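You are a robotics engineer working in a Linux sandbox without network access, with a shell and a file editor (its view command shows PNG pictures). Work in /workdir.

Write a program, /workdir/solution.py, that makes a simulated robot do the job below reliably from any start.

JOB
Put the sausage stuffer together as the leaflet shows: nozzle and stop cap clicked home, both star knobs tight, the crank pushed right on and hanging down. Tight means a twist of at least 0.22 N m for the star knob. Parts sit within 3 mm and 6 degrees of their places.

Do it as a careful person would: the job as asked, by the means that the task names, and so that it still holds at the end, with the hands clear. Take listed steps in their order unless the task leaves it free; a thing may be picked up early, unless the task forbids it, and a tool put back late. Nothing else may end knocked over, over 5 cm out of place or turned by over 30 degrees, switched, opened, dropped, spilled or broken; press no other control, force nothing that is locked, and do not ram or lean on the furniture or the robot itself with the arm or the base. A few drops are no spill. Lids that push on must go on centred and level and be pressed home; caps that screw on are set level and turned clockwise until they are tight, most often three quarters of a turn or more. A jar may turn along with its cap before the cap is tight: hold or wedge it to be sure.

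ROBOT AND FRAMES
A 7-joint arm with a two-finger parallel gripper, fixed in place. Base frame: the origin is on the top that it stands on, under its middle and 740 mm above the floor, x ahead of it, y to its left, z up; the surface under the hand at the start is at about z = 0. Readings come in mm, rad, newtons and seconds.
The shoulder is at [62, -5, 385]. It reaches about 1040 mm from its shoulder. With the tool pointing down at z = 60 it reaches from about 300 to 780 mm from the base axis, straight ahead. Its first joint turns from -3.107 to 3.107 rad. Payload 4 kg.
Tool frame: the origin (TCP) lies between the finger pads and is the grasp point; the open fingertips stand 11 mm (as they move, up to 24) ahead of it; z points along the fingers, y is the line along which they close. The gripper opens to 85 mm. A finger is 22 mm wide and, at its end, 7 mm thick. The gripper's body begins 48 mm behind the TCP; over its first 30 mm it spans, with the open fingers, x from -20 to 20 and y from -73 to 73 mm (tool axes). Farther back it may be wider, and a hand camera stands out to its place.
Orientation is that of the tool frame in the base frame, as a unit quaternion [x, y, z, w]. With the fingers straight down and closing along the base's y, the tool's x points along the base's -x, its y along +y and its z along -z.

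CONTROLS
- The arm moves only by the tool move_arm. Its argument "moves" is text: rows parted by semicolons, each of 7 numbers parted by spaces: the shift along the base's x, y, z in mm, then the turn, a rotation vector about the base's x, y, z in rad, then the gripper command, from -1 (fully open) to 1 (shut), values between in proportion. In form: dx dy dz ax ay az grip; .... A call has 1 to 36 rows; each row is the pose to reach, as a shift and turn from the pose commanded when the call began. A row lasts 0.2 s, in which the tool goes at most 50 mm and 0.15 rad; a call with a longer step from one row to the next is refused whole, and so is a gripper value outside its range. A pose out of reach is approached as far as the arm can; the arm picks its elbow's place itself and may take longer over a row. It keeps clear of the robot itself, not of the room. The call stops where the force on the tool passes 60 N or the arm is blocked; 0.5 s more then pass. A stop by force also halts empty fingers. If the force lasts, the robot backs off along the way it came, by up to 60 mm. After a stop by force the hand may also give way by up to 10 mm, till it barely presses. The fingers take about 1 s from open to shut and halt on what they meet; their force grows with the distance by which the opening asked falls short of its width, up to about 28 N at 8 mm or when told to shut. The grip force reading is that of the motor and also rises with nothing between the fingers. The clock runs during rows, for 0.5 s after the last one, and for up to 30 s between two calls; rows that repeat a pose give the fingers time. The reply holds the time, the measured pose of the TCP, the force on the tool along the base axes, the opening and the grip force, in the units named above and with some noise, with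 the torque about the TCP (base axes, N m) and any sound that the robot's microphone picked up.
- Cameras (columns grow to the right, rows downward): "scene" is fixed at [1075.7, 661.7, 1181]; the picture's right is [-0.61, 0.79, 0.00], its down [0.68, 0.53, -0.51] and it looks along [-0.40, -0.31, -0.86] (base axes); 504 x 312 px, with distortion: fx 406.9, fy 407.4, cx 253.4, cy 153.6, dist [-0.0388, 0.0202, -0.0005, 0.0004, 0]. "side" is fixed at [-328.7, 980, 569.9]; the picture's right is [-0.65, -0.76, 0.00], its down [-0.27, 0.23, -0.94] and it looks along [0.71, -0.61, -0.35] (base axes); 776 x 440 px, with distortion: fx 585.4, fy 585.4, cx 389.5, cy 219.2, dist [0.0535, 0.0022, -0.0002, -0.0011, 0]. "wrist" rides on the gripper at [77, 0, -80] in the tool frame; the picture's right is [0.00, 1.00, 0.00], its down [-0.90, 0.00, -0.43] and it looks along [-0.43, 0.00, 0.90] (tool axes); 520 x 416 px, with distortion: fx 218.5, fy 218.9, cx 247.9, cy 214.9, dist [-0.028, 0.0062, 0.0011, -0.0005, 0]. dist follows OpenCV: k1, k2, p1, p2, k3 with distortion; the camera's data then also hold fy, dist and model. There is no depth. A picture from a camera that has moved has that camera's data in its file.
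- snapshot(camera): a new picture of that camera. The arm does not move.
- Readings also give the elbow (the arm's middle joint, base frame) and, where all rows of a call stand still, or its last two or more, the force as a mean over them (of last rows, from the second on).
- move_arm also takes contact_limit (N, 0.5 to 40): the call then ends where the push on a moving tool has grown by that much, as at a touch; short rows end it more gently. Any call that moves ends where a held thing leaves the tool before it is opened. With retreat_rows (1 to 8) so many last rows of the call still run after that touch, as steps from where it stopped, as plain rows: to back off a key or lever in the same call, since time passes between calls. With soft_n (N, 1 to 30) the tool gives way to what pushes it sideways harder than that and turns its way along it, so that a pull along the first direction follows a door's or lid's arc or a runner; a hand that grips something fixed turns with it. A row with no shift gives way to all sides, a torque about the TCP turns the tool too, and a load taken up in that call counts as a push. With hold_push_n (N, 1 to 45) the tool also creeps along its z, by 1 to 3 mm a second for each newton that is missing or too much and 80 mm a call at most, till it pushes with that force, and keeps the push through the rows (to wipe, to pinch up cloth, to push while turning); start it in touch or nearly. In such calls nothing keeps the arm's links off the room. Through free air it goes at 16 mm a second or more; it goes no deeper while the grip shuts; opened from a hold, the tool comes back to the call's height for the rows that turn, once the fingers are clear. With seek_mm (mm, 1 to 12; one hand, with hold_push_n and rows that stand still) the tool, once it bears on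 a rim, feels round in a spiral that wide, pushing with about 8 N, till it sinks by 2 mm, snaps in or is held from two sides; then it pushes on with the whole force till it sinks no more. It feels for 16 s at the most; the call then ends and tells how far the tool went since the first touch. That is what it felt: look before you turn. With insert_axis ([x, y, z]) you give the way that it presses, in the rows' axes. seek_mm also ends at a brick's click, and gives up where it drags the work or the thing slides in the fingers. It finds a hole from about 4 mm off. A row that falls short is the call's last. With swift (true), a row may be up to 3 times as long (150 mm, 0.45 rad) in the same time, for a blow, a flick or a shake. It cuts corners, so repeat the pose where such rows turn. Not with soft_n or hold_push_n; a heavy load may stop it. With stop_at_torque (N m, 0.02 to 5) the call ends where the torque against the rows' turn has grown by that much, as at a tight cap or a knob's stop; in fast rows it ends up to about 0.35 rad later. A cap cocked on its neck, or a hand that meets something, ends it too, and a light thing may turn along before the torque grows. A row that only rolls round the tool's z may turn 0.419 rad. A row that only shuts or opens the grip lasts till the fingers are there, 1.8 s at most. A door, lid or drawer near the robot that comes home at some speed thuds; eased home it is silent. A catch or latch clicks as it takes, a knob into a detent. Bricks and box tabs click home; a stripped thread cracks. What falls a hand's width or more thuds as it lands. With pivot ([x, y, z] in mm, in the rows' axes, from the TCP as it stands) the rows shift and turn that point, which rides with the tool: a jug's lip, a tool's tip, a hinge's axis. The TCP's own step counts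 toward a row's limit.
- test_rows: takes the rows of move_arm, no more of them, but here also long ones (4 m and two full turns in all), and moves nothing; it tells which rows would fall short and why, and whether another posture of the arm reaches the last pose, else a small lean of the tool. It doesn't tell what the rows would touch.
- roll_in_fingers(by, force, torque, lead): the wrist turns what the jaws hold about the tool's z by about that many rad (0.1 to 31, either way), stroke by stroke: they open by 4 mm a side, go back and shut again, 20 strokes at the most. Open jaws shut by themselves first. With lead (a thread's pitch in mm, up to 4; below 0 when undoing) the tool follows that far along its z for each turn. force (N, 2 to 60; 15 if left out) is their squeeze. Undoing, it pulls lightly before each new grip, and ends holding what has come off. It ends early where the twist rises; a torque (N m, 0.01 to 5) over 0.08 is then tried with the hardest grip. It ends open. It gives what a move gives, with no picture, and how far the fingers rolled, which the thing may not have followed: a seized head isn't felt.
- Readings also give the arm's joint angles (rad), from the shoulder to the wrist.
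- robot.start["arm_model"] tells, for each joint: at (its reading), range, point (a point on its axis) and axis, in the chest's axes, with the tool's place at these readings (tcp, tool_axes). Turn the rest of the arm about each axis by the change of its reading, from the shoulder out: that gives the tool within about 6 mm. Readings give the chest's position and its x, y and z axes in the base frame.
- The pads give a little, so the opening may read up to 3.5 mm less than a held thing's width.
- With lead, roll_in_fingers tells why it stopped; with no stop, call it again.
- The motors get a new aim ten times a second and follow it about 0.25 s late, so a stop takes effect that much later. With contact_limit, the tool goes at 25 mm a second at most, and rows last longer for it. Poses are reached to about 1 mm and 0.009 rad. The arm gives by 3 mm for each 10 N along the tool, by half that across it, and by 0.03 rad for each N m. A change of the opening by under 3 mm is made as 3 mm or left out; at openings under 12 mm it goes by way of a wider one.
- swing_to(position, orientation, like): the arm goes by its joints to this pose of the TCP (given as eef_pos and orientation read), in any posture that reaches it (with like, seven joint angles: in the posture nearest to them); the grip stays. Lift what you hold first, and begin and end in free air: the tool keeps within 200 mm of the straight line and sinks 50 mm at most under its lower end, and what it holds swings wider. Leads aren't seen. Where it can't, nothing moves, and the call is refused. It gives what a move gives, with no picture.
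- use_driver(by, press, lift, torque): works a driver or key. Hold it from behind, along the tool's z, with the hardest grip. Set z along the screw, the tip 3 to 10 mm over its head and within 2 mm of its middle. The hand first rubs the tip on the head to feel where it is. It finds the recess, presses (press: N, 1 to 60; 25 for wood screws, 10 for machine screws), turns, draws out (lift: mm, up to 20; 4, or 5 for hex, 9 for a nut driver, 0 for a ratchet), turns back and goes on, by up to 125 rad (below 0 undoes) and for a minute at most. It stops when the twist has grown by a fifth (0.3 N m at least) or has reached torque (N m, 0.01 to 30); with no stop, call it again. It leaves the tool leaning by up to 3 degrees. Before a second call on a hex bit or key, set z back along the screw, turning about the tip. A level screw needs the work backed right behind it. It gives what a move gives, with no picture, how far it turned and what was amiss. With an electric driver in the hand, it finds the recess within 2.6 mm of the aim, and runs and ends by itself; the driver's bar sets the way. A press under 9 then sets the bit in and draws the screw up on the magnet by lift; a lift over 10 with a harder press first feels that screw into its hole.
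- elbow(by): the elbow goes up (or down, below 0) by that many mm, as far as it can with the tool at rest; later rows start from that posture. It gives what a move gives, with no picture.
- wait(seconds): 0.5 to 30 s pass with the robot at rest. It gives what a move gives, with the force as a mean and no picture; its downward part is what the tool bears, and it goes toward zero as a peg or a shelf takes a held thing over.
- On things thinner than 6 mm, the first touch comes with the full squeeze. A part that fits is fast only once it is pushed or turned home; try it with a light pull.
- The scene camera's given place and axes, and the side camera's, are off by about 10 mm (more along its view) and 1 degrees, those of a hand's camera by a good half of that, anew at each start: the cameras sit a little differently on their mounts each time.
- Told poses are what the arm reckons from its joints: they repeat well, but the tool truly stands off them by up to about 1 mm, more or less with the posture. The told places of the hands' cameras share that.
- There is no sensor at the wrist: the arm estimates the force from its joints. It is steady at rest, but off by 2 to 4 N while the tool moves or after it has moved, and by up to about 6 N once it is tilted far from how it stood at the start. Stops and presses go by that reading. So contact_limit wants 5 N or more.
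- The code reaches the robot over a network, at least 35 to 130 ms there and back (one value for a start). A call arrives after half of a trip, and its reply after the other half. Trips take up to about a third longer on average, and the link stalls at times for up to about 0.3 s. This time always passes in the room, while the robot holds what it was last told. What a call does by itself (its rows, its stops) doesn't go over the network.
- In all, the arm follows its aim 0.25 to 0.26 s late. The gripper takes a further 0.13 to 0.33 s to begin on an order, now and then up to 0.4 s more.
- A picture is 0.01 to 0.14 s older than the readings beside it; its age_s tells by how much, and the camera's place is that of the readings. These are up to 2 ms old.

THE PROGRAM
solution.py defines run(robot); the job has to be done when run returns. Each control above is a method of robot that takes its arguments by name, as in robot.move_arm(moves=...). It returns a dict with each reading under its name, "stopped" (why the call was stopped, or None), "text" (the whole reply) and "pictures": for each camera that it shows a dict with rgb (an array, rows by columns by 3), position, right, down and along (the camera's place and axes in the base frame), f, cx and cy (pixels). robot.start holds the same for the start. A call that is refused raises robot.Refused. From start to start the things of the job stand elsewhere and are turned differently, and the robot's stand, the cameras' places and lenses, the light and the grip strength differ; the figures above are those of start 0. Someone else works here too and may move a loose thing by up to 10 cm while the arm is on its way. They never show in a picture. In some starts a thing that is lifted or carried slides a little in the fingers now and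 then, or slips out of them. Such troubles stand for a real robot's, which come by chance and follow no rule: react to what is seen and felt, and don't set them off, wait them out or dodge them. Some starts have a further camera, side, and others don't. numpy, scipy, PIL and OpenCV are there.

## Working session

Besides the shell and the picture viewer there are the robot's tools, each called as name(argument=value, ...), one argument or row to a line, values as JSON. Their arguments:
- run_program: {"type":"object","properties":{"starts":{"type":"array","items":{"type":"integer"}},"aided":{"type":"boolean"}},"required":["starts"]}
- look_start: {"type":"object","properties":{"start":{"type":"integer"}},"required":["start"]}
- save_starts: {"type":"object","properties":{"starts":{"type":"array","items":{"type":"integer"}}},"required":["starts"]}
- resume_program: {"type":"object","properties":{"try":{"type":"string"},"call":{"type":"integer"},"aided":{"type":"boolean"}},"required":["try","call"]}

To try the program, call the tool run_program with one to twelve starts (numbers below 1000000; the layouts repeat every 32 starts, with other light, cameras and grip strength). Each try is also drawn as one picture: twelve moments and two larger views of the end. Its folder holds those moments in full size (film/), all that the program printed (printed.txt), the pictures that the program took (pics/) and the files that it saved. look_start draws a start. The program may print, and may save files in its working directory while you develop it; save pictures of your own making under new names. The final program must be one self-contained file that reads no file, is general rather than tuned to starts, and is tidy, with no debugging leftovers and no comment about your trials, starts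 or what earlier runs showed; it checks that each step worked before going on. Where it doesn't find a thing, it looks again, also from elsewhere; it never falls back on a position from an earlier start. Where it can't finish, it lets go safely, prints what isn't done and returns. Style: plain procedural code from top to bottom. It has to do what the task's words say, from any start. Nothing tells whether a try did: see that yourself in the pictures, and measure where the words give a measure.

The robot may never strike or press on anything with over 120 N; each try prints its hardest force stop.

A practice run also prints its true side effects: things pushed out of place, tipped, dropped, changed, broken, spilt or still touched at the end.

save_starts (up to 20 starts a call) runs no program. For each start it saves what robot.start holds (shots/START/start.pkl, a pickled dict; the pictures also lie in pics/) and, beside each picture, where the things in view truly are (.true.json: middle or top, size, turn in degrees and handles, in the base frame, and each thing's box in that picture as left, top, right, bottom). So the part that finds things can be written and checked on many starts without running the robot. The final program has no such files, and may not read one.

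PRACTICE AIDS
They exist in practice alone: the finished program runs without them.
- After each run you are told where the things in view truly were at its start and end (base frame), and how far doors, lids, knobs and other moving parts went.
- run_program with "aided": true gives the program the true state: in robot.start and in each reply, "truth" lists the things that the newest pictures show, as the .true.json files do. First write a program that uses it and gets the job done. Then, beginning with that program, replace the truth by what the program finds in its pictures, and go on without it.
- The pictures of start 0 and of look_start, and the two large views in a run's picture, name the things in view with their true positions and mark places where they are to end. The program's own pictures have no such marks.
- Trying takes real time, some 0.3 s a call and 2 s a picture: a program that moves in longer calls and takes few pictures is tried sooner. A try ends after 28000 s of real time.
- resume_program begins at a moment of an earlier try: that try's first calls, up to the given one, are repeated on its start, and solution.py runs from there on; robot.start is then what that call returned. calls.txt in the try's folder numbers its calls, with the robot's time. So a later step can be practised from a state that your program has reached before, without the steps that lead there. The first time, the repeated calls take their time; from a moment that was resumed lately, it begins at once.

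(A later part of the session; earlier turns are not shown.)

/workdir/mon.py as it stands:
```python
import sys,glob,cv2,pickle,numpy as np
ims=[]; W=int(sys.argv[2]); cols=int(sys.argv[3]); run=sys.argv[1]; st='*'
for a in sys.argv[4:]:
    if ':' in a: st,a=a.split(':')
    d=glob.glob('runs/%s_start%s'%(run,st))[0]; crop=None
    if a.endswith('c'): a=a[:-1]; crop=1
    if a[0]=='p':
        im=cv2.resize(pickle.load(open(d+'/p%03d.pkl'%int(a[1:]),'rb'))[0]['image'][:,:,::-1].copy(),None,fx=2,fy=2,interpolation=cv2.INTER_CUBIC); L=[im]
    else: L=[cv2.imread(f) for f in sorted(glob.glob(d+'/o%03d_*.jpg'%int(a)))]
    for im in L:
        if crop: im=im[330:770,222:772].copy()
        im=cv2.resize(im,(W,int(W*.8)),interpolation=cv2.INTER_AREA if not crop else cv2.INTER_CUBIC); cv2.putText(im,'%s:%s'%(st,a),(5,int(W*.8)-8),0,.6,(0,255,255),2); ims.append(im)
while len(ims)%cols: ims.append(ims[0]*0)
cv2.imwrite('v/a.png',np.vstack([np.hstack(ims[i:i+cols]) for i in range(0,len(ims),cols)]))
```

```bash
cd /workdir; cat /tmp/dry_a.txt; grep -n -A28 "== barrel" runs/018_start1/log.txt | cut -c1-260 | head -50; echo; grep -n -A16 "== barrel" runs/018_start12/log.txt | cut -c1-260 | head -40; cat runs/018_start5/log.txt | cut -c1-220 | tail -40
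```

```text
1004 FAIL (bar7>0) !the crank cannot be go! !the crank cannot be go! !the crank cannot be go! !the crank cannot be go! !the crank cannot be go! !the crank cannot be go! !the crank cannot be go! !the crank cannot be go! 11s
1005 FAIL noz0 !the bridge cannot be g! !the bridge cannot be g! !the bridge cannot be g! !the bridge cannot be g! !the bridge cannot be g! !the bridge cannot be g! !the bridge cannot be g! !the bridge cannot be g! 121s
1006 FAIL noz0 (pin0>90) pin45 bar7 (pis47>0) pis0 (bri45>0) bri0 (kno30>0) kno0 (kno42>0) kno0 kno0 kno0 kno0 kno0 (cap5>84) (cap26>84) (cap26>84) (cap26>84) (cap26>84) (cap26>84) (cap26>84) !the cap cannot be take! (cap26>84) (cap26>84) (cap26>84) (cap26>84) (cap26>84) (cap26>84) (cap26>84) !the cap cannot be take! (cap26>84) (cap26>84) (cap26>84) (cap26>84) (cap26>84) (cap26>84) (cap26>84) !the cap cannot be take! (cap26>84) (cap26>84) (cap26>84) (cap26>84) (cap26>84) (cap26>84) (cap26>84) !the cap cannot be take! (cap26>84) (cap26>84) (cap26>84) (cap26>84) (cap26>84) (cap26>84) (cap26>84) !the cap cannot be take! (cap26>84) (cap26>84) (cap26>84) (cap26>84) (cap26>84) (cap26>84) (cap26>84) !the cap cannot be take! (cap26>84) (cap26>84) (cap26>84) (cap26>84) (cap26>84) (cap26>84) (cap26>84) !the cap cannot be take! (cap26>84) (cap26>84) (cap26>84) (cap26>84) (cap26>84) (cap26>84) (cap26>84) !the cap cannot be take! 352s
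1007 FAIL (bar7>0) noz0 (pin0>90) pin45 bar7 !the piston cannot be g! !the piston cannot be g! !the piston cannot be g! !the piston cannot be g! !the piston cannot be g! !the piston cannot be g! !the piston cannot be g! !the piston cannot be g! 32s
1008 FAIL noz15 (pin15>90) pin45 bar7 !the piston cannot be g! !the piston cannot be g! !the piston cannot be g! !the piston cannot be g! !the piston cannot be g! !the piston cannot be g! !the piston cannot be g! !the piston cannot be g! 29s
1009 FAIL noz24 (pin0>90) pin45 bar7 !the piston cannot be g! !the piston cannot be g! !the piston cannot be g! !the piston cannot be g! !the piston cannot be g! !the piston cannot be g! !the piston cannot be g! !the piston cannot be g! 27s
41:== barrel (call 219, 715 s real)
42- plan barrel cost 0.3 lean 8>7 width 7 opening 29 to tip 0
43-  approach barrel pic 29 ok sup 0.50 col 0.00 [0.2 0.0 0.3 | -0.1 -0.0 -1.1] w=28.8
44-  look_in_hand barrel pic 30 ok sup 0.44 col 0.00 [0.3 -1.4 -0.4 | 1.3 -0.2 0.6] w=7.2
45-   #240 move_arm {} t=393 F=[ 0.4 -1.5  0.5] M=[0.23, 0.06, -0.03] w=0.0 heard: thud / stopped in row 10: the held thing left the tool; the commanded pose is now the measured one
46-Trouble: the barrel slipped
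47-  sightings barrel pic 33 ['0.14 [154.  86.  51.] tip 4', '0.09 [-94.  71.  51.] tip 16', '0.09 [-102.   44.   53.] tip 5']
48-  sightings barrel pic 36 ['0.08 [161. 224.  52.] tip 10', '0.07 [ 77. 110.  48.] tip 9', '0.04 [ 13. 115.  51.] tip 5']
49-  sightings barrel pic 39 ['0.08 [-46.  75.  56.] tip 10', '0.07 [-104.   40.   50.] tip 2', '0.07 [-138.    3.   47.] tip 7']
50-  sightings barrel pic 42 ['0.08 [127. -39.  54.] tip 1', '0.06 [150. 147.  48.] tip 19', '0.05 [175. 140.  53.] tip 2']
51-Trouble: the barrel is not to be seen
52:== barrel (call 324, 904 s real)
53-  sightings barrel pic 45 ['0.08 [161. 231.  52.] tip 8', '0.04 [ 11. 115.  53.] tip 8', '0.04 [104. 107.  47.] tip 12']
54-  sightings barrel pic 48 ['0.08 [-73.  36.  59.] tip 8', '0.07 [-52.  77.  56.] tip 15', '0.07 [-136.    9.   47.] tip 6']
55-  sightings barrel pic 51 ['0.08 [127. -37.  54.] tip 3', '0.06 [151. 146.  48.] tip 16', '0.05 [175. 139.  52.] tip 1']
56-Trouble: the barrel is not to be seen
57:== barrel (call 386, 1013 s real)
58-  sightings barrel pic 54 ['0.08 [161. 230.  50.] tip 4', '0.07 [160. 218.  51.] tip 4', '0.05 [97. 92. 50.] tip 4']
59-  sightings barrel pic 57 ['0.07 [-53.  78.  56.] tip 15', '0.07 [-105.   48.   48.] tip 7', '0.07 [-78.  33.  54.] tip 2']
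60-  sightings barrel pic 60 ['0.08 [129. -34.  54.] tip 6', '0.06 [133. 149.  49.] tip 13', '0.05 [175. 140.  53.] tip 1']
61-Trouble: the barrel is not to be seen
62:== barrel (call 448, 1122 s real)
63-  sightings barrel pic 63 ['0.10 [162. 234.  53.] tip 21', '0.07 [  7. 100.  50.] tip 3', '0.04 [106. 106.  47.] tip 12']
64-  sightings barrel pic 66 ['0.07 [-54.  78.  56.] tip 16', '0.07 [-75.  37.  54.] tip 7', '0.07 [-95.  83.  47.] tip 9']
65-  sightings barrel pic 69 ['0.09 [111.  21.  49.] tip 3', '0.08 [126. -38.  54.] tip 2', '0.05 [174. 139.  53.] tip 2']
66-Trouble: the barrel is not to be seen
67:== barrel (call 510, 1226 s real)
68-  sightings barrel pic 72 ['0.08 [161. 232.  51.] tip 5', '0.04 [ 12. 115.  52.] tip 7', '0.04 [104. 106.  48.] tip 13']
69-  sightings barrel pic 75 ['0.07 [-105.   47.   47.] tip 7', '0.07 [-77.  34.  54.] tip 3', '0.07 [-138.    1.   46.] tip 8']
70-  sightings barrel pic 78 ['0.08 [120. -21.  53.] tip 5', '0.05 [175. 139.  52.] tip 1', '0.05 [141. 147.  47.] tip 9']
71-Trouble: the barrel is not to be seen
72:== barrel (call 571, 1333 s real)
73-  sightings barrel pic 81 ['0.08 [161. 223.  53.] tip 11', '0.06 [98. 90. 55.] tip 14', '0.05 [ 18. 110.  49.] tip 9']
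74-  sightings barrel pic 84 ['0.08 [-74.  36.  56.] tip 13', '0.08 [-105.   37.   49.] tip 1', '0.07 [-52.  79.  54.] tip 15']
75-  sightings barrel pic 87 ['0.09 [114.  14.  53.] tip 5', '0.08 [127. -40.  55.] tip 1', '0.05 [175. 140.  53.] tip 2']
76-Trouble: the barrel is not to be seen
77:== barrel (call 634, 1446 s real)
78-  sightings barrel pic 90 ['0.07 [161. 235.  52.] tip 8', '0.05 [ 21. 109.  47.] tip 9', '0.04 [148. 181.  49.] tip 4']
79-  sightings barrel pic 93 ['0.07 [-75.  37.  54.] tip 7', '0.07 [-136.    6.   44.] tip 6', '0.07 [-46.  81.  54.] tip 20']
80-  sightings barrel pic 96 ['0.08 [126. -38.  53.] tip 1', '0.06 [128. 147.  46.] tip 10', '0.05 [175. 140.  53.] tip 2']
81-Trouble: the barrel is not to be seen
82-Traceback (most recent call last):
83-  File "solution.py", line 1688, in run
84-    try: _run(Spy(robot))
85-         ~~~~^^^^^^^^^^^^
86-  File "solution.py", line 1585, in run
87-    work(start_job(robot))
88-    ~~~~^^^^^^^^^^^^^^^^^^
89-  File "solution.py", line 1578, in work
90-    keep_trying(job, fit_part, name)

55:== barrel (call 400, 1036 s real)
56- plan barrel cost 0.5 lean 7>7 width 7 opening 29 to tip 0
57-  approach barrel pic 53 ok sup 0.51 col 0.00 [0.2 -0.3 0.5 | -0.0 0.1 -0.3] w=29.6
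58-  look_in_hand barrel pic 54 ok sup 0.44 col 0.00 [-0.5 -0.9 -0.9 | 0.2 -0.2 0.4] w=7.2
59-   #422 move_arm {} t=670 F=[-0.9 -1.4 -0.3] M=[-0.05, -0.03, -0.12] w=0.0 heard: thud / stopped in row 10: the held thing left the tool; the commanded pose is now the measured one
60-Trouble: the barrel slipped
61-  sightings barrel pic 57 ['0.11 [-269.   18.   53.] tip 4', '0.09 [ 48. -73.  60.] tip 11', '0.06 [106. 101.  50.] tip 5']
62-  sightings barrel pic 60 ['0.10 [-113.  152.   54.] tip 14', '0.09 [-57.  48.  52.] tip 1', '0.07 [-49.  88.  52.] tip 15']
63-  sightings barrel pic 63 ['0.09 [-36.  55.  53.] tip 9', '0.09 [-55.  40.  48.] tip 8', '0.06 [-77.  53.  50.] tip 2']
64-  sightings barrel pic 66 ['0.07 [109. 159.  52.] tip 5', '0.06 [148. 154.  50.] tip 4', '0.06 [181. -85.  53.] tip 2']
65-Trouble: the barrel is not to be seen
66:== barrel (call 507, 1219 s real)
67-  sightings barrel pic 69 ['0.09 [-112.  154.   52.] tip 14', '0.09 [53. 85. 52.] tip 12', '0.07 [-64. 152.  50.] tip 16']
68-  sightings barrel pic 72 ['0.12 [ -30. -132.   49.] tip 2', '0.09 [-56.  41.  48.] tip 8', '0.05 [-78.  56.  50.] tip 2']
69-  sightings barrel pic 75 ['0.07 [132. 163.  50.] tip 7', '0.07 [152. 154.  52.] tip 4', '0.07 [182. -86.  54.] tip 1']
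70-Trouble: the barrel is not to be seen
71:== barrel (call 570, 1321 s real)
72-  sightings barrel pic 78 ['0.10 [-111.  152.   53.] tip 14', '0.09 [52. 86. 53.] tip 12', '0.07 [-48.  89.  51.] tip 11']
73-  sightings barrel pic 81 ['0.12 [ -24. -132.   55.] tip 5', '0.08 [-67.  40.  53.] tip 4', '0.05 [-82.  56.  50.] tip 5']
74-  sightings barrel pic 84 ['0.10 [122. 160.  46.] tip 14', '0.07 [182. -85.  53.] tip 3', '0.05 [185. 165.  53.] tip 0']
75-Trouble: the barrel is not to be seen
76:== barrel (call 632, 1420 s real)
77-  sightings barrel pic 87 ['0.10 [-117.  153.   53.] tip 14', '0.09 [59. 88. 51.] tip 5', '0.07 [-53.  93.  53.] tip 9']
78-  sightings barrel pic 90 ['0.12 [ -31. -131.   49.] tip 3', '0.08 [-61.  42.  51.] tip 4', '0.05 [-83.  56.  51.] tip 4']
79-  sightings barrel pic 93 ['0.09 [109. 155.  51.] tip 5', '0.07 [143. 153.  52.] tip 4', '0.06 [181. -86.  54.] tip 1']
80-Trouble: the barrel is not to be seen
81:== barrel (call 694, 1523 s real)
82-  sightings barrel pic 96 ['0.10 [47. 87. 49.] tip 13', '0.08 [-108.  145.   49.] tip 10', '0.06 [-51.  91.  52.] tip 6']
83-  sightings barrel pic 99 ['0.09 [-32.  58.  52.] tip 4', '0.08 [-61.  41.  51.] tip 4', '0.06 [-78.  53.  52.] tip 1']
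84-  sightings barrel pic 102 ['0.08 [113. 157.  49.] tip 8', '0.07 [135. 162.  50.] tip 10', '0.06 [181. -86.  54.] tip 2']
85-Trouble: the barrel is not to be seen
86:== barrel (call 756, 1623 s real)
87-  sightings barrel pic 105 ['0.10 [48. 84. 53.] tip 12', '0.08 [-115.  158.   53.] tip 6', '0.06 [-51.  98.  52.] tip 6']
88-  sightings barrel pic 108 ['0.09 [-55.  41.  49.] tip 8', '0.05 [-71.  76.  51.] tip 10', '0.05 [-78.  57.  51.] tip 3']
89-  sightings barrel pic 111 ['0.09 [107. 155.  51.] tip 6', '0.07 [134. 165.  50.] tip 9', '0.06 [182. -85.  51.] tip 3']
90-Trouble: the barrel is not to be seen
91:== barrel (call 818, 1725 s real)
92-  sightings barrel pic 114 ['0.09 [56. 87. 55.] tip 11', '0.08 [-115.  158.   52.] tip 5', '0.07 [-52.  93.  53.] tip 10']
93-  sightings barrel pic 117 ['0.12 [ -25. -130.   53.] tip 6', '0.09 [-59.  40.  50.] tip 6', '0.06 [-80.  52.  53.] tip 1']
94-  sightings barrel pic 120 ['0.08 [115. 163.  48.] tip 2', '0.07 [142. 154.  51.] tip 4', '0.07 [174. -78.  51.] tip 12']
  sightings pin pic 8 ['0.12 [ -58. -108.    8.] tip 90', '0.09 [ -32. -120.    7.] tip 90']
  sightings pin pic 11 ['0.55 [-106.   26.   11.] tip 75', '0.30 [-98.  24.  11.] tip 104']
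  sightings pin pic 14 ['0.27 [-99.  23.   8.] tip 90', '0.26 [-100.   22.   10.] tip 97']
  sightings pin pic 17 ['0.54 [-106.   27.   11.] tip 80', '0.34 [-99.  24.   9.] tip 103', '0.10 [ -29. -129.   13.] tip 77']
  sightings pin pic 20 ['0.17 [ 102. -241.    7.] tip 90', '0.11 [  64. -208.   10.] tip 103', '0.11 [  93. -245.   11.] tip 106']
Trouble: the pin is not to be seen
Traceback (most recent call last):
  File "solution.py", line 1688, in run
    try: _run(Spy(robot))
         ~~~~^^^^^^^^^^^^
  File "solution.py", line 1585, in run
    work(start_job(robot))
    ~~~~^^^^^^^^^^^^^^^^^^
  File "solution.py", line 1576, in work
    keep_trying(job, survey)
    ~~~~~~~~~~~^^^^^^^^^^^^^
  File "solution.py", line 1568, in keep_trying
    return step(job, *names)
  File "solution.py", line 1182, in survey
    base = find_base(job)
  File "solution.py", line 1156, in find_base
    views = [place_camera(job, make_view(picture, job["tool"] if camera == "wrist" else None, job["opening"]))
             ~~~~~~~~~~~~^^^^^^^^^^^^^^^^^^^^^^^^^^^^^^^^^^^^^^^^^^^^^^^^^^^^^^^^^^^^^^^^^^^^^^^^^^^^^^^^^^^^^
  File "solution.py", line 418, in place_camera
    cv2.fillConvexPoly(hand, cv2.convexHull(project(view, P[P[:, 2] > 10]).round().astype(np.int32)), 1)
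    ~~~~~~~~~~~~~~~~~~^^^^^^^^^^^^^^^^^^^^^^^^^^^^^^^^^^^^^^^^^^^^^^^^^^^^^^^^^^^^^^^^^^^^^^^^^^^^^^^^^^
cv2.error: OpenCV(4.12.0) /io/opencv/modules/imgproc/src/drawing.cpp:2404: error: (-215:Assertion failed) points.checkVector(2, CV_32S) >= 0 in function 'fillConvexPoly'
```

View /workdir/runs/018_start0/film.png

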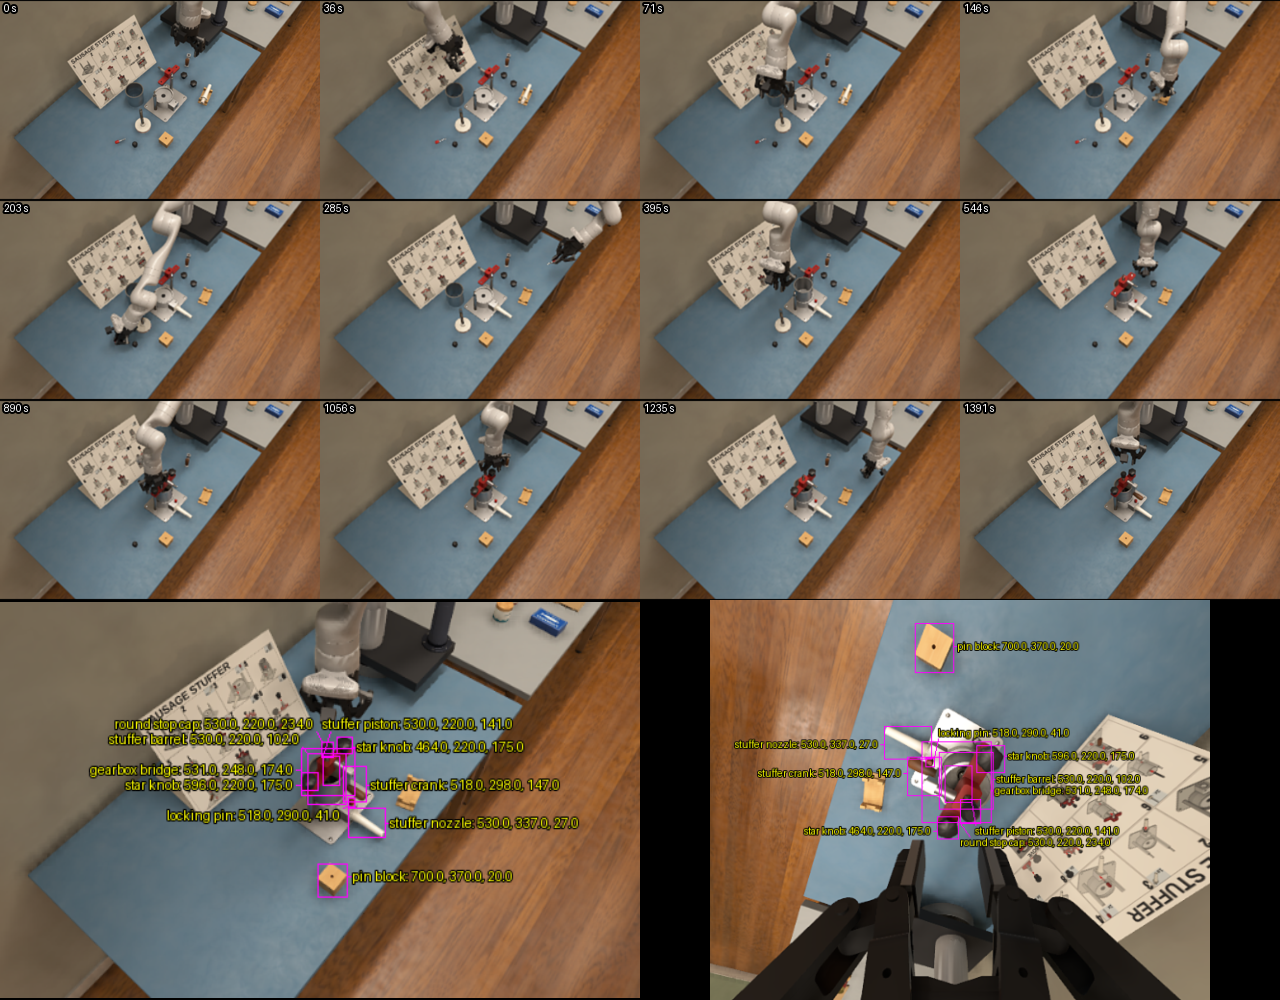

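```bash
cd /workdir && for s in 1 8 11 12 13; do echo "--- $s"; grep -n -B3 -A2 "^Trouble" runs/018_start$s/log.txt | grep -v "sightings barrel\|== barrel\|not to be seen\|^--" | cut -c1-230 | head -42; done
```

```text
--- 1
21-  SEAT nozzle gap 0.2 snapped
22-== pin (call 136, 520 s real)
23- plan pin cost 3.2 lean 55>35 width 15 opening 37 to tip 0
24:Trouble: no clear way for the hand
25-== pin (call 147, 543 s real)
26- plan pin None 
43-  approach barrel pic 29 ok sup 0.50 col 0.00 [0.2 0.0 0.3 | -0.1 -0.0 -1.1] w=28.8
44-  look_in_hand barrel pic 30 ok sup 0.44 col 0.00 [0.3 -1.4 -0.4 | 1.3 -0.2 0.6] w=7.2
45-   #240 move_arm {} t=393 F=[ 0.4 -1.5  0.5] M=[0.23, 0.06, -0.03] w=0.0 heard: thud / stopped in row 10: the held thing left the tool; the commanded pose is now the measured one
46:Trouble: the barrel slipped
82-Traceback (most recent call last):
83-  File "solution.py", line 1688, in run
--- 8
83-== knob 1 (call 363, 1053 s real)
84- plan knob 1 cost 0.2 lean 0>0 width 38 opening 60 to tip 0
85-  approach knob 1 pic 47 ok sup 0.58 col 0.96 [-0.8 -0.1 0.4 | 0.0 0.0 -0.4] w=60.5
86:Trouble: the fingers did not close on the knob 1
87-== knob 1 (call 386, 1093 s real)
88-  look_over knob 1 pic 48 BAD sup 0.03 col 0.00 [-1.9 -0.5 0.0 | 0.0 -0.0 -0.3] w=60.1
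--- 11
7-  approach nozzle pic 14 ok sup 0.63 col 0.85 [0.0 -0.4 -0.8 | -0.1 -0.0 -0.0] w=42.0
8-  look_in_hand nozzle pic 15 ok sup 0.65 col 0.65 [0.6 0.4 0.1 | 0.0 -0.4 0.1] w=20.3
9-   #125 move_arm {} t=214 F=[-0.8  2.5 -0.3] M=[-0.41, 0.12, 0.2] w=0.0 stopped in row 4: the held thing left the tool; the commanded pose is now the measured one
10:Trouble: the nozzle slipped
11-  sightings nozzle pic 18 ['0.58 [  40. -156.   15.] tip 95', '0.39 [  38. -158.   21.] tip 103', '0.34 [  35. -133.   14.] tip 90']
12-  sightings nozzle pic 21 ['0.55 [  39. -156.   16.] tip 95', '0.27 [  38. -157.   25.] tip 105', '0.26 [  35. -134.   14.] tip 90']
128-  look_in_hand knob 2 pic 69 ok sup 0.51 col 0.90 [0.3 0.4 -0.0 | -0.1 0.1 -0.1] w=38.0
129- plan knob 2 cost 0.1 lean 0>0 width 38 opening 60 to tip 0
130-  approach knob 2 pic 71 ok sup 0.63 col 0.90 [-0.1 -0.0 0.0 | 0.0 0.0 0.1] w=60.9
131:Trouble: the fingers did not close on the knob 2
132-== knob 2 (call 581, 1662 s real)
133-  look_over knob 2 pic 72 BAD sup 0.00 col 0.00 [0.0 0.0 -0.0 | -0.0 0.0 -0.0] w=60.0
--- 12
7-  approach knob 2 pic 15 ok sup 0.54 col 0.95 [-0.5 0.7 0.2 | -0.0 0.0 -0.7] w=60.1
8-  look_in_hand knob 2 pic 16 ok sup 0.47 col 0.94 [0.0 0.7 -1.1 | 0.0 0.0 0.0] w=37.6
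9-   #126 move_arm {} t=227 F=[-1.9  0.4  0. ] M=[-0.22, -0.33, -0.09] w=26.8 stopped in row 5: the held thing left the tool; the commanded pose is now the measured one
10:Trouble: the knob 2 slipped
11-  sightings knob 2 pic 19 ['0.53 [   2. -173.   14.] tip 179', '0.35 [   6. -174.   12.] tip 5', '0.32 [   3. -174.   16.] tip 65']
12-  sightings knob 2 pic 22 ['0.48 [   2. -173.   14.] tip 180', '0.28 [   3. -174.   11.] tip 2', '0.24 [   7. -169.   16.] tip 60']
16-  look_in_hand knob 2 pic 26 ok sup 0.48 col 0.64 [0.5 -1.3 -0.9 | 0.1 0.7 0.2] w=37.6
17-  look_in_hand knob 2 pic 27 ok sup 0.41 col 0.86 [-0.0 0.5 3.4 | -1.1 -2.3 0.6] w=37.2
18-  sightings knob 2 pic 30 ['0.46 [ 38. 121.  18.] tip 87', '0.45 [ 38. 121.  18.] tip 89', '0.39 [ 37. 120.  18.] tip 85']
19:Trouble: no place to look from
20-== nozzle (call 241, 727 s real)
21- plan nozzle cost 0.8 lean 19>12 width 20 opening 42 to tip 90
36-  approach pin pic 39 ok sup 0.62 col 0.96 [-4.1 -4.8 -0.0 | 0.0 0.0 0.8] w=36.4
37- plan pin cost 2.6 lean 45>45 width 15 opening 37 to tip 0
38-  approach pin pic 40 ok sup 0.60 col 0.96 [-0.2 -0.0 0.0 | 0.0 0.0 0.1] w=36.4
39:Trouble: the fingers did not close on the pin
40-== pin (call 313, 865 s real)
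41-  look_over pin pic 41 BAD sup 0.01 col 0.00 [0.2 -2.6 -0.0 | 0.0 0.0 -0.3] w=36.8
57-  approach barrel pic 53 ok sup 0.51 col 0.00 [0.2 -0.3 0.5 | -0.0 0.1 -0.3] w=29.6
58-  look_in_hand barrel pic 54 ok sup 0.44 col 0.00 [-0.5 -0.9 -0.9 | 0.2 -0.2 0.4] w=7.2
59-   #422 move_arm {} t=670 F=[-0.9 -1.4 -0.3] M=[-0.05, -0.03, -0.12] w=0.0 heard: thud / stopped in row 10: the held thing left the tool; the commanded pose is now the measured one
60:Trouble: the barrel slipped
96-Traceback (most recent call last):
97-  File "solution.py", line 1688, in run
--- 13
23- plan pin None 
24- plan pin cost 6.8 lean 15>15 width 22 opening 31 to tip 90
25-  approach pin pic 19 ok sup 0.45 col 0.90 [0.2 0.5 -0.2 | -0.0 -0.0 1.9] w=31.3
26:Trouble: the fingers did not close on the pin
27-== pin (call 160, 581 s real)
28-  look_over pin pic 20 BAD sup 0.01 col 0.00 [0.6 -0.4 -0.0 | 0.0 0.0 0.1] w=30.8
42-  look_in_hand pin pic 33 BAD sup 0.14 col 0.93 [-2.9 -0.7 -0.5 | 0.7 0.3 -1.0] w=15.2
43-  look_in_hand pin pic 33 BAD sup 0.17 col 0.87 [-5.2 -1.1 -0.2 | 2.3 11.8 -0.9] w=15.2
44-   #266 move_arm {} t=427 F=[-0.6  0.1  0.6] M=[-0.09, 0.03, -0.25] w=0.0 stopped in row 4: the held thing left the tool; the commanded pose is now the measured one
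45:Trouble: the pin slipped
46-  sightings pin pic 36 ['0.57 [-203.  -48.    8.] tip 93', '0.48 [-203.  -48.    8.] tip 95', '0.25 [-219.  -44.    7.] tip 80']
47-  sightings pin pic 39 ['0.43 [-203.  -47.    9.] tip 93', '0.35 [-203.  -47.    9.] tip 94', '0.15 [-204.  -39.    8.] tip 78']
94-  approach bridge pic 60 ok sup 0.47 col 0.91 [-0.8 0.4 1.1 | -0.2 -0.1 0.0] w=66.5
95-  look_in_hand bridge pic 61 ok sup 0.42 col 0.86 [-0.1 0.0 -0.3 | 0.0 0.2 -0.2] w=43.9
96-   #475 move_arm {} t=738 F=[-0.4 -0.3 -1.6] M=[0.14, -0.14, -0.18] w=26.5 heard: thud / stopped in row 12: the held thing left the tool; the commanded pose is now the measured one
97:Trouble: the bridge slipped
98-  sightings bridge pic 64 ['0.46 [159. 101.  15.] tip 0', '0.17 [155. 102.  19.] tip 82', '0.11 [134.  72.  24.] tip 95']
99:Trouble: no place to look from
100-== bridge (call 511, 1300 s real)
101- plan bridge cost 0.4 lean 0>0 width 44 opening 66 to tip 0
```

```bash
cd /workdir && python3 mon.py 018 520 3 1:p31 1:p32 12:p56 5:12 5:13 5:14 && cp v/a.png v/b.png
```

```text
(no output)
```

View /workdir/v/b.png

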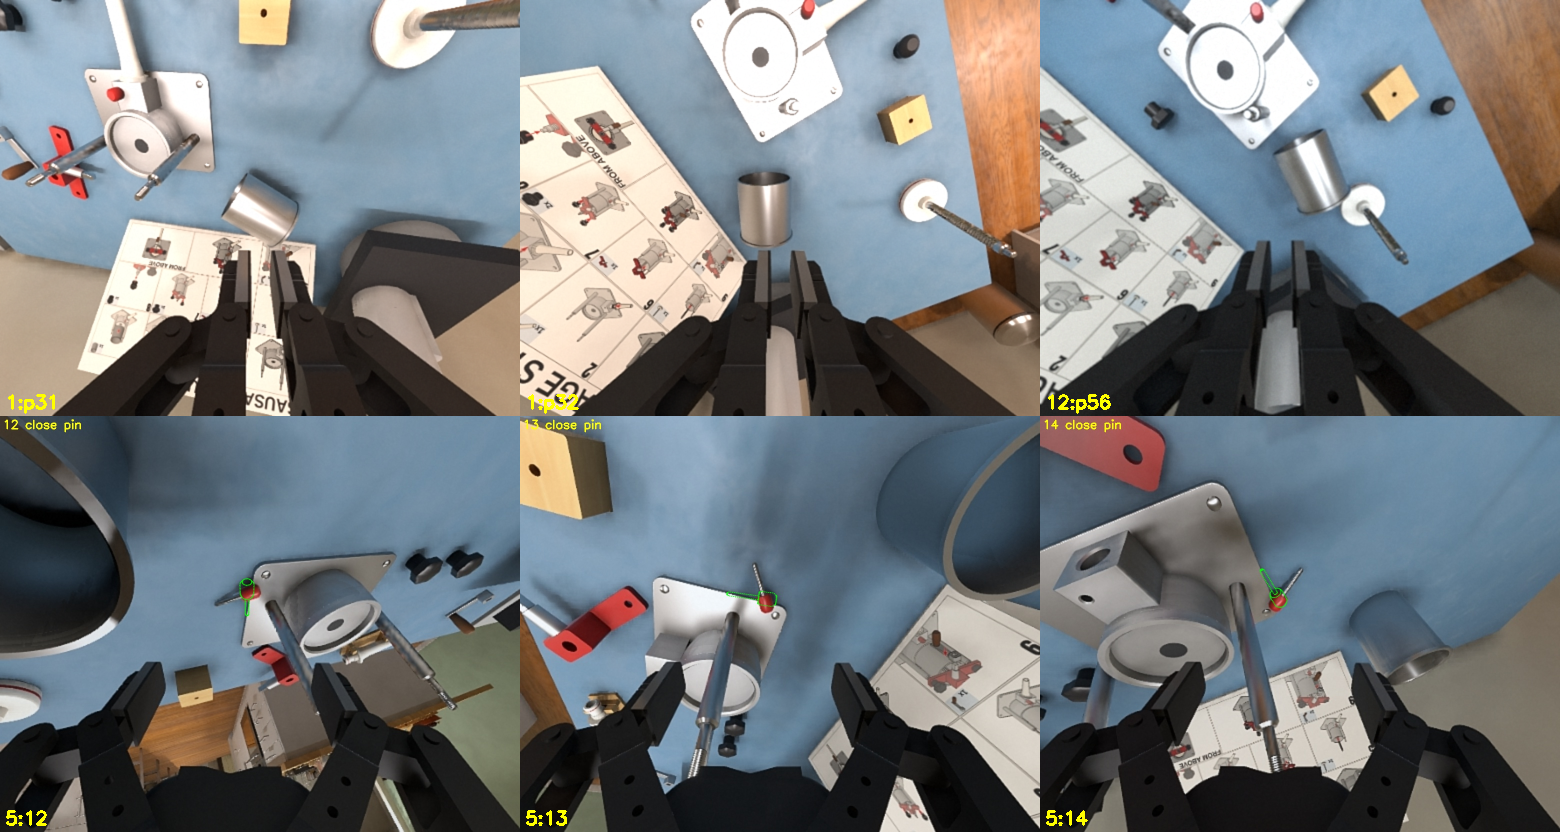

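```bash
cd /workdir && cat drops.py t1.py | cut -c1-250; for f in runs/017_start*/log.txt; do grep -h "^DROP" $f; done | cut -c1-110 | sort | awk '{$4="";$5="";print}' | grep -v "^DROP knob\|^DROP nozzle\|^DROP pin"
```

```text
exec(open('off.py').read())
def load_drop(f):
    name,place,ns,t=pickle.load(open(f,'rb')); d=os.path.dirname(f); views=[]
    for n in ns:
        v,job,_=pickle.load(open(d+'/p%03d.pkl'%n,'rb')); v['image']=v['image'].astype(np.float32); views.append(v)
    return name,place,views,t,job
DROPS=sorted(glob.glob('runs/017_*/drop_*.pkl'),key=lambda f:(os.path.basename(f)[5:9],f))
def crop(view,c,size,out=120):
    P=apply(inv(view['camera']),np.array(c,float)); u=project(view,P); s=out/(size*218/P[2])
    return cv2.warpAffine(view['image'][:,:,::-1].copy(),np.array([[s,0,out/2-u[0]*s],[0,s,out/2-u[1]*s]]),(out,out),flags=cv2.INTER_CUBIC).clip(0,255).astype(np.uint8)
exec(open('drops.py').read())
ims=[]; pick=sys.argv[2:]
for f in DROPS:
    name,place,views,t,job=load_drop(f); n=name.split()[0]
    if t['centre'][2]<0 or n not in pick or (n=='knob' and f.split('start')[1][:2] not in('35','39','36')): continue
    t0=time.time(); R=locate(job,n,views,t['centre'][:2],25+(60 if n in('piston','nozzle','crank','bridge') else 0),ANYHOW)
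    print(f.split('start')[1][:2],name,' | '.join('%.0f: %.2f'%(np.degrees(np.arccos(r[1][2,2])),r[0]) for r in R[:3]),'low %.1f'%apply(R[0][1],SHAPES[n]['skin'])[:,2].min(),'%.0fs'%(time.time()-t0))
    if n=='piston' and R[0][1][2,2]>.5: continue
    for v in views[::2]:
        im=overlay(v,[(n,R[0][1])],size=170); cv2.putText(im,'%s %.0f'%(f.split('start')[1][:2],np.degrees(np.arccos(R[0][1][2,2]))),(2,12),0,.45,(0,255,255),1); ims.append(im)
cv2.imwrite(sys.argv[1],tile(ims,8))
DROP barrel h   62 ([63.0, 12.0, 50.0], [92.0, 92.0, 100.0])
DROP barrel h   62 ([-3.0, -23.0, 50.0], [92.0, 92.0, 100.0])
DROP barrel h   62 ([-39.0, 34.0, 50.0], [92.0, 92.0, 100.0])
DROP barrel h   62 ([-1153.0, 416.0, -696.0], [92.0, 92.0, 100.0])
DROP barrel h   62 ([-168.0, 137.0, 45.0], [92.0, 92.0, 100.0])
DROP barrel h   62 ([130.0, -32.0, 49.0], [92.0, 92.0, 100.0])
DROP barrel h   62 ([-35.0, -19.0, 50.0], [92.0, 92.0, 100.0])
DROP barrel h   62 ([28.0, -14.0, 50.0], [92.0, 92.0, 100.0])
DROP bridge h   50 ([15.0, 15.0, 22.0], [160.0, 86.0, 44.0])
DROP bridge h   50 ([-3.0, -12.0, 22.0], [160.0, 86.0, 44.0])
DROP bridge h   50 ([6.0, -7.0, 22.0], [160.0, 86.0, 44.0])
DROP bridge h   50 ([14.0, -12.0, 22.0], [160.0, 86.0, 44.0])
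DROP bridge h   50 ([-4.0, 1.0, 22.0], [160.0, 86.0, 44.0])
DROP bridge h   50 ([1.0, -0.0, 22.0], [160.0, 86.0, 44.0])
DROP bridge h   50 ([14.0, 73.0, 43.0], [160.0, 86.0, 44.0])
DROP bridge h   50 ([21.0, 21.0, 22.0], [160.0, 86.0, 44.0])
DROP cap h   26 ([-107.0, -37.0, 14.0], [27.0, 27.0, 28.0])
DROP cap h   26 ([90.0, 68.0, 14.0], [27.0, 27.0, 28.0])
DROP cap h   26 ([6.0, 36.0, 15.0], [27.0, 27.0, 28.0])
DROP cap h   26 ([-80.0, -58.0, 13.0], [27.0, 27.0, 28.0])
DROP cap h   26 ([-131.0, -650.0, -727.0], [27.0, 27.0, 28.0])
DROP cap h   26 ([159.0, 130.0, 15.0], [27.0, 27.0, 28.0])
DROP cap h   26 ([-90.0, -25.0, 15.0], [27.0, 27.0, 28.0])
DROP cap h   26 ([18.0, -164.0, 14.0], [27.0, 27.0, 28.0])
DROP crank h   14 ([62.0, -9.0, 11.0], [22.0, 87.0, 58.0])
DROP crank h   14 ([100.0, -16.0, 12.0], [22.0, 87.0, 58.0])
DROP crank h   14 ([58.0, -2.0, 11.0], [22.0, 87.0, 58.0])
DROP crank h   14 ([8.0, -35.0, 29.0], [22.0, 87.0, 58.0])
DROP crank h   14 ([26.0, -33.0, 11.0], [22.0, 87.0, 58.0])
DROP crank h   14 ([-98.0, -0.0, 12.0], [22.0, 87.0, 58.0])
DROP crank h   14 ([-101.0, 195.0, 13.0], [22.0, 87.0, 58.0])
DROP crank h   14 ([48.0, 70.0, 11.0], [22.0, 87.0, 58.0])
DROP piston h   56 ([11.0, 8.0, 89.0], [79.0, 79.0, 178.0])
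DROP piston h   56 ([-191.0, 3.0, 23.0], [79.0, 79.0, 178.0])
DROP piston h   56 ([0.0, 1.0, 89.0], [79.0, 79.0, 178.0])
DROP piston h   56 ([-101.0, -155.0, 23.0], [79.0, 79.0, 178.0])
DROP piston h   56 ([-12.0, -22.0, 89.0], [79.0, 79.0, 178.0])
DROP piston h   56 ([32.0, -125.0, 23.0], [79.0, 79.0, 178.0])
DROP piston h   56 ([65.0, 123.0, 23.0], [79.0, 79.0, 178.0])
DROP piston h   56 ([-76.0, -120.0, 23.0], [79.0, 79.0, 178.0])
```

```bash
cd /workdir && sed -n 22,56p runs/018_start13/log.txt | cut -c1-200; python3 mon.py 018 440 3 13:19c 13:32c 13:33c 12:30c && cp v/a.png v/b.png
```

```text
== pin (call 135, 529 s real)
 plan pin None 
 plan pin cost 6.8 lean 15>15 width 22 opening 31 to tip 90
  approach pin pic 19 ok sup 0.45 col 0.90 [0.2 0.5 -0.2 | -0.0 -0.0 1.9] w=31.3
Trouble: the fingers did not close on the pin
== pin (call 160, 581 s real)
  look_over pin pic 20 BAD sup 0.01 col 0.00 [0.6 -0.4 -0.0 | 0.0 0.0 0.1] w=30.8
  sightings pin pic 23 ['0.53 [-355.   53.    8.] tip 93', '0.46 [-355.   53.    8.] tip 96', '0.24 [-371.   56.    8.] tip 82']
  sightings pin pic 26 ['0.39 [-355.   53.    9.] tip 92', '0.27 [-355.   52.   11.] tip 103', '0.12 [-358.   58.   10.] tip 75']
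 plan pin None 
 plan pin None 
 plan pin None 
 plan pin cost 4.7 lean 26>28 width 15 opening 37 to tip 90
 plan barrel cost 0.3 lean 7>7 width 7 opening 29 to tip 0
  approach barrel pic 28 ok sup 0.48 col 0.00 [-0.3 0.6 -0.9 | -0.2 -0.1 0.1] w=28.1
  look_in_hand barrel pic 29 ok sup 0.44 col 0.00 [-0.0 0.5 -0.4 | -0.4 -0.2 -0.0] w=7.1
  look_in_hand barrel pic 30 ok sup 0.53 col 0.00 [-0.4 -0.0 -0.2 | -0.0 0.1 0.4] w=7.1
 plan pin None 
 plan pin cost 5.7 lean 27>28 width 18 opening 40 to tip 90
  approach pin pic 32 ok sup 0.43 col 0.97 [-0.5 -0.3 -0.0 | 0.0 0.0 -2.5] w=40.5
  look_in_hand pin pic 33 BAD sup 0.14 col 0.93 [-2.9 -0.7 -0.5 | 0.7 0.3 -1.0] w=15.2
  look_in_hand pin pic 33 BAD sup 0.17 col 0.87 [-5.2 -1.1 -0.2 | 2.3 11.8 -0.9] w=15.2
   #266 move_arm {} t=427 F=[-0.6  0.1  0.6] M=[-0.09, 0.03, -0.25] w=0.0 stopped in row 4: the held thing left the tool; the commanded pose is now the measured one
Trouble: the pin slipped
  sightings pin pic 36 ['0.57 [-203.  -48.    8.] tip 93', '0.48 [-203.  -48.    8.] tip 95', '0.25 [-219.  -44.    7.] tip 80']
  sightings pin pic 39 ['0.43 [-203.  -47.    9.] tip 93', '0.35 [-203.  -47.    9.] tip 94', '0.15 [-204.  -39.    8.] tip 78']
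== pin (call 308, 865 s real)
 plan pin None 
 plan pin cost 4.4 lean 12>15 width 15 opening 37 to tip 90
  approach pin pic 41 ok sup 0.44 col 0.95 [-0.2 0.3 -0.1 | 0.0 0.0 2.1] w=36.8
  look_in_hand pin pic 42 ok sup 0.38 col 0.88 [-0.5 -0.0 0.3 | 0.0 -1.3 0.1] w=14.7
  look_in_hand pin pic 43 ok sup 0.39 col 0.74 [0.6 -0.2 -0.4 | 0.3 -1.9 0.3] w=14.7
 plan pin cost 3.2 lean 55>35 width 15 opening 37 to tip 0
  travel #352 elbow [-68.7  12.5  -7.9] q=[-1.87, 1.22, -0.19, 2.28, -1.67, 0.75, -2.69] off [0.2 -0.0 -0.7 | 0.2 -0.0 0.2]
  approach pin pic 45 ok sup 0.53 col 0.95 [-0.0 0.6 -0.1 | 0.0 -0.0 0.3] w=36.3
```

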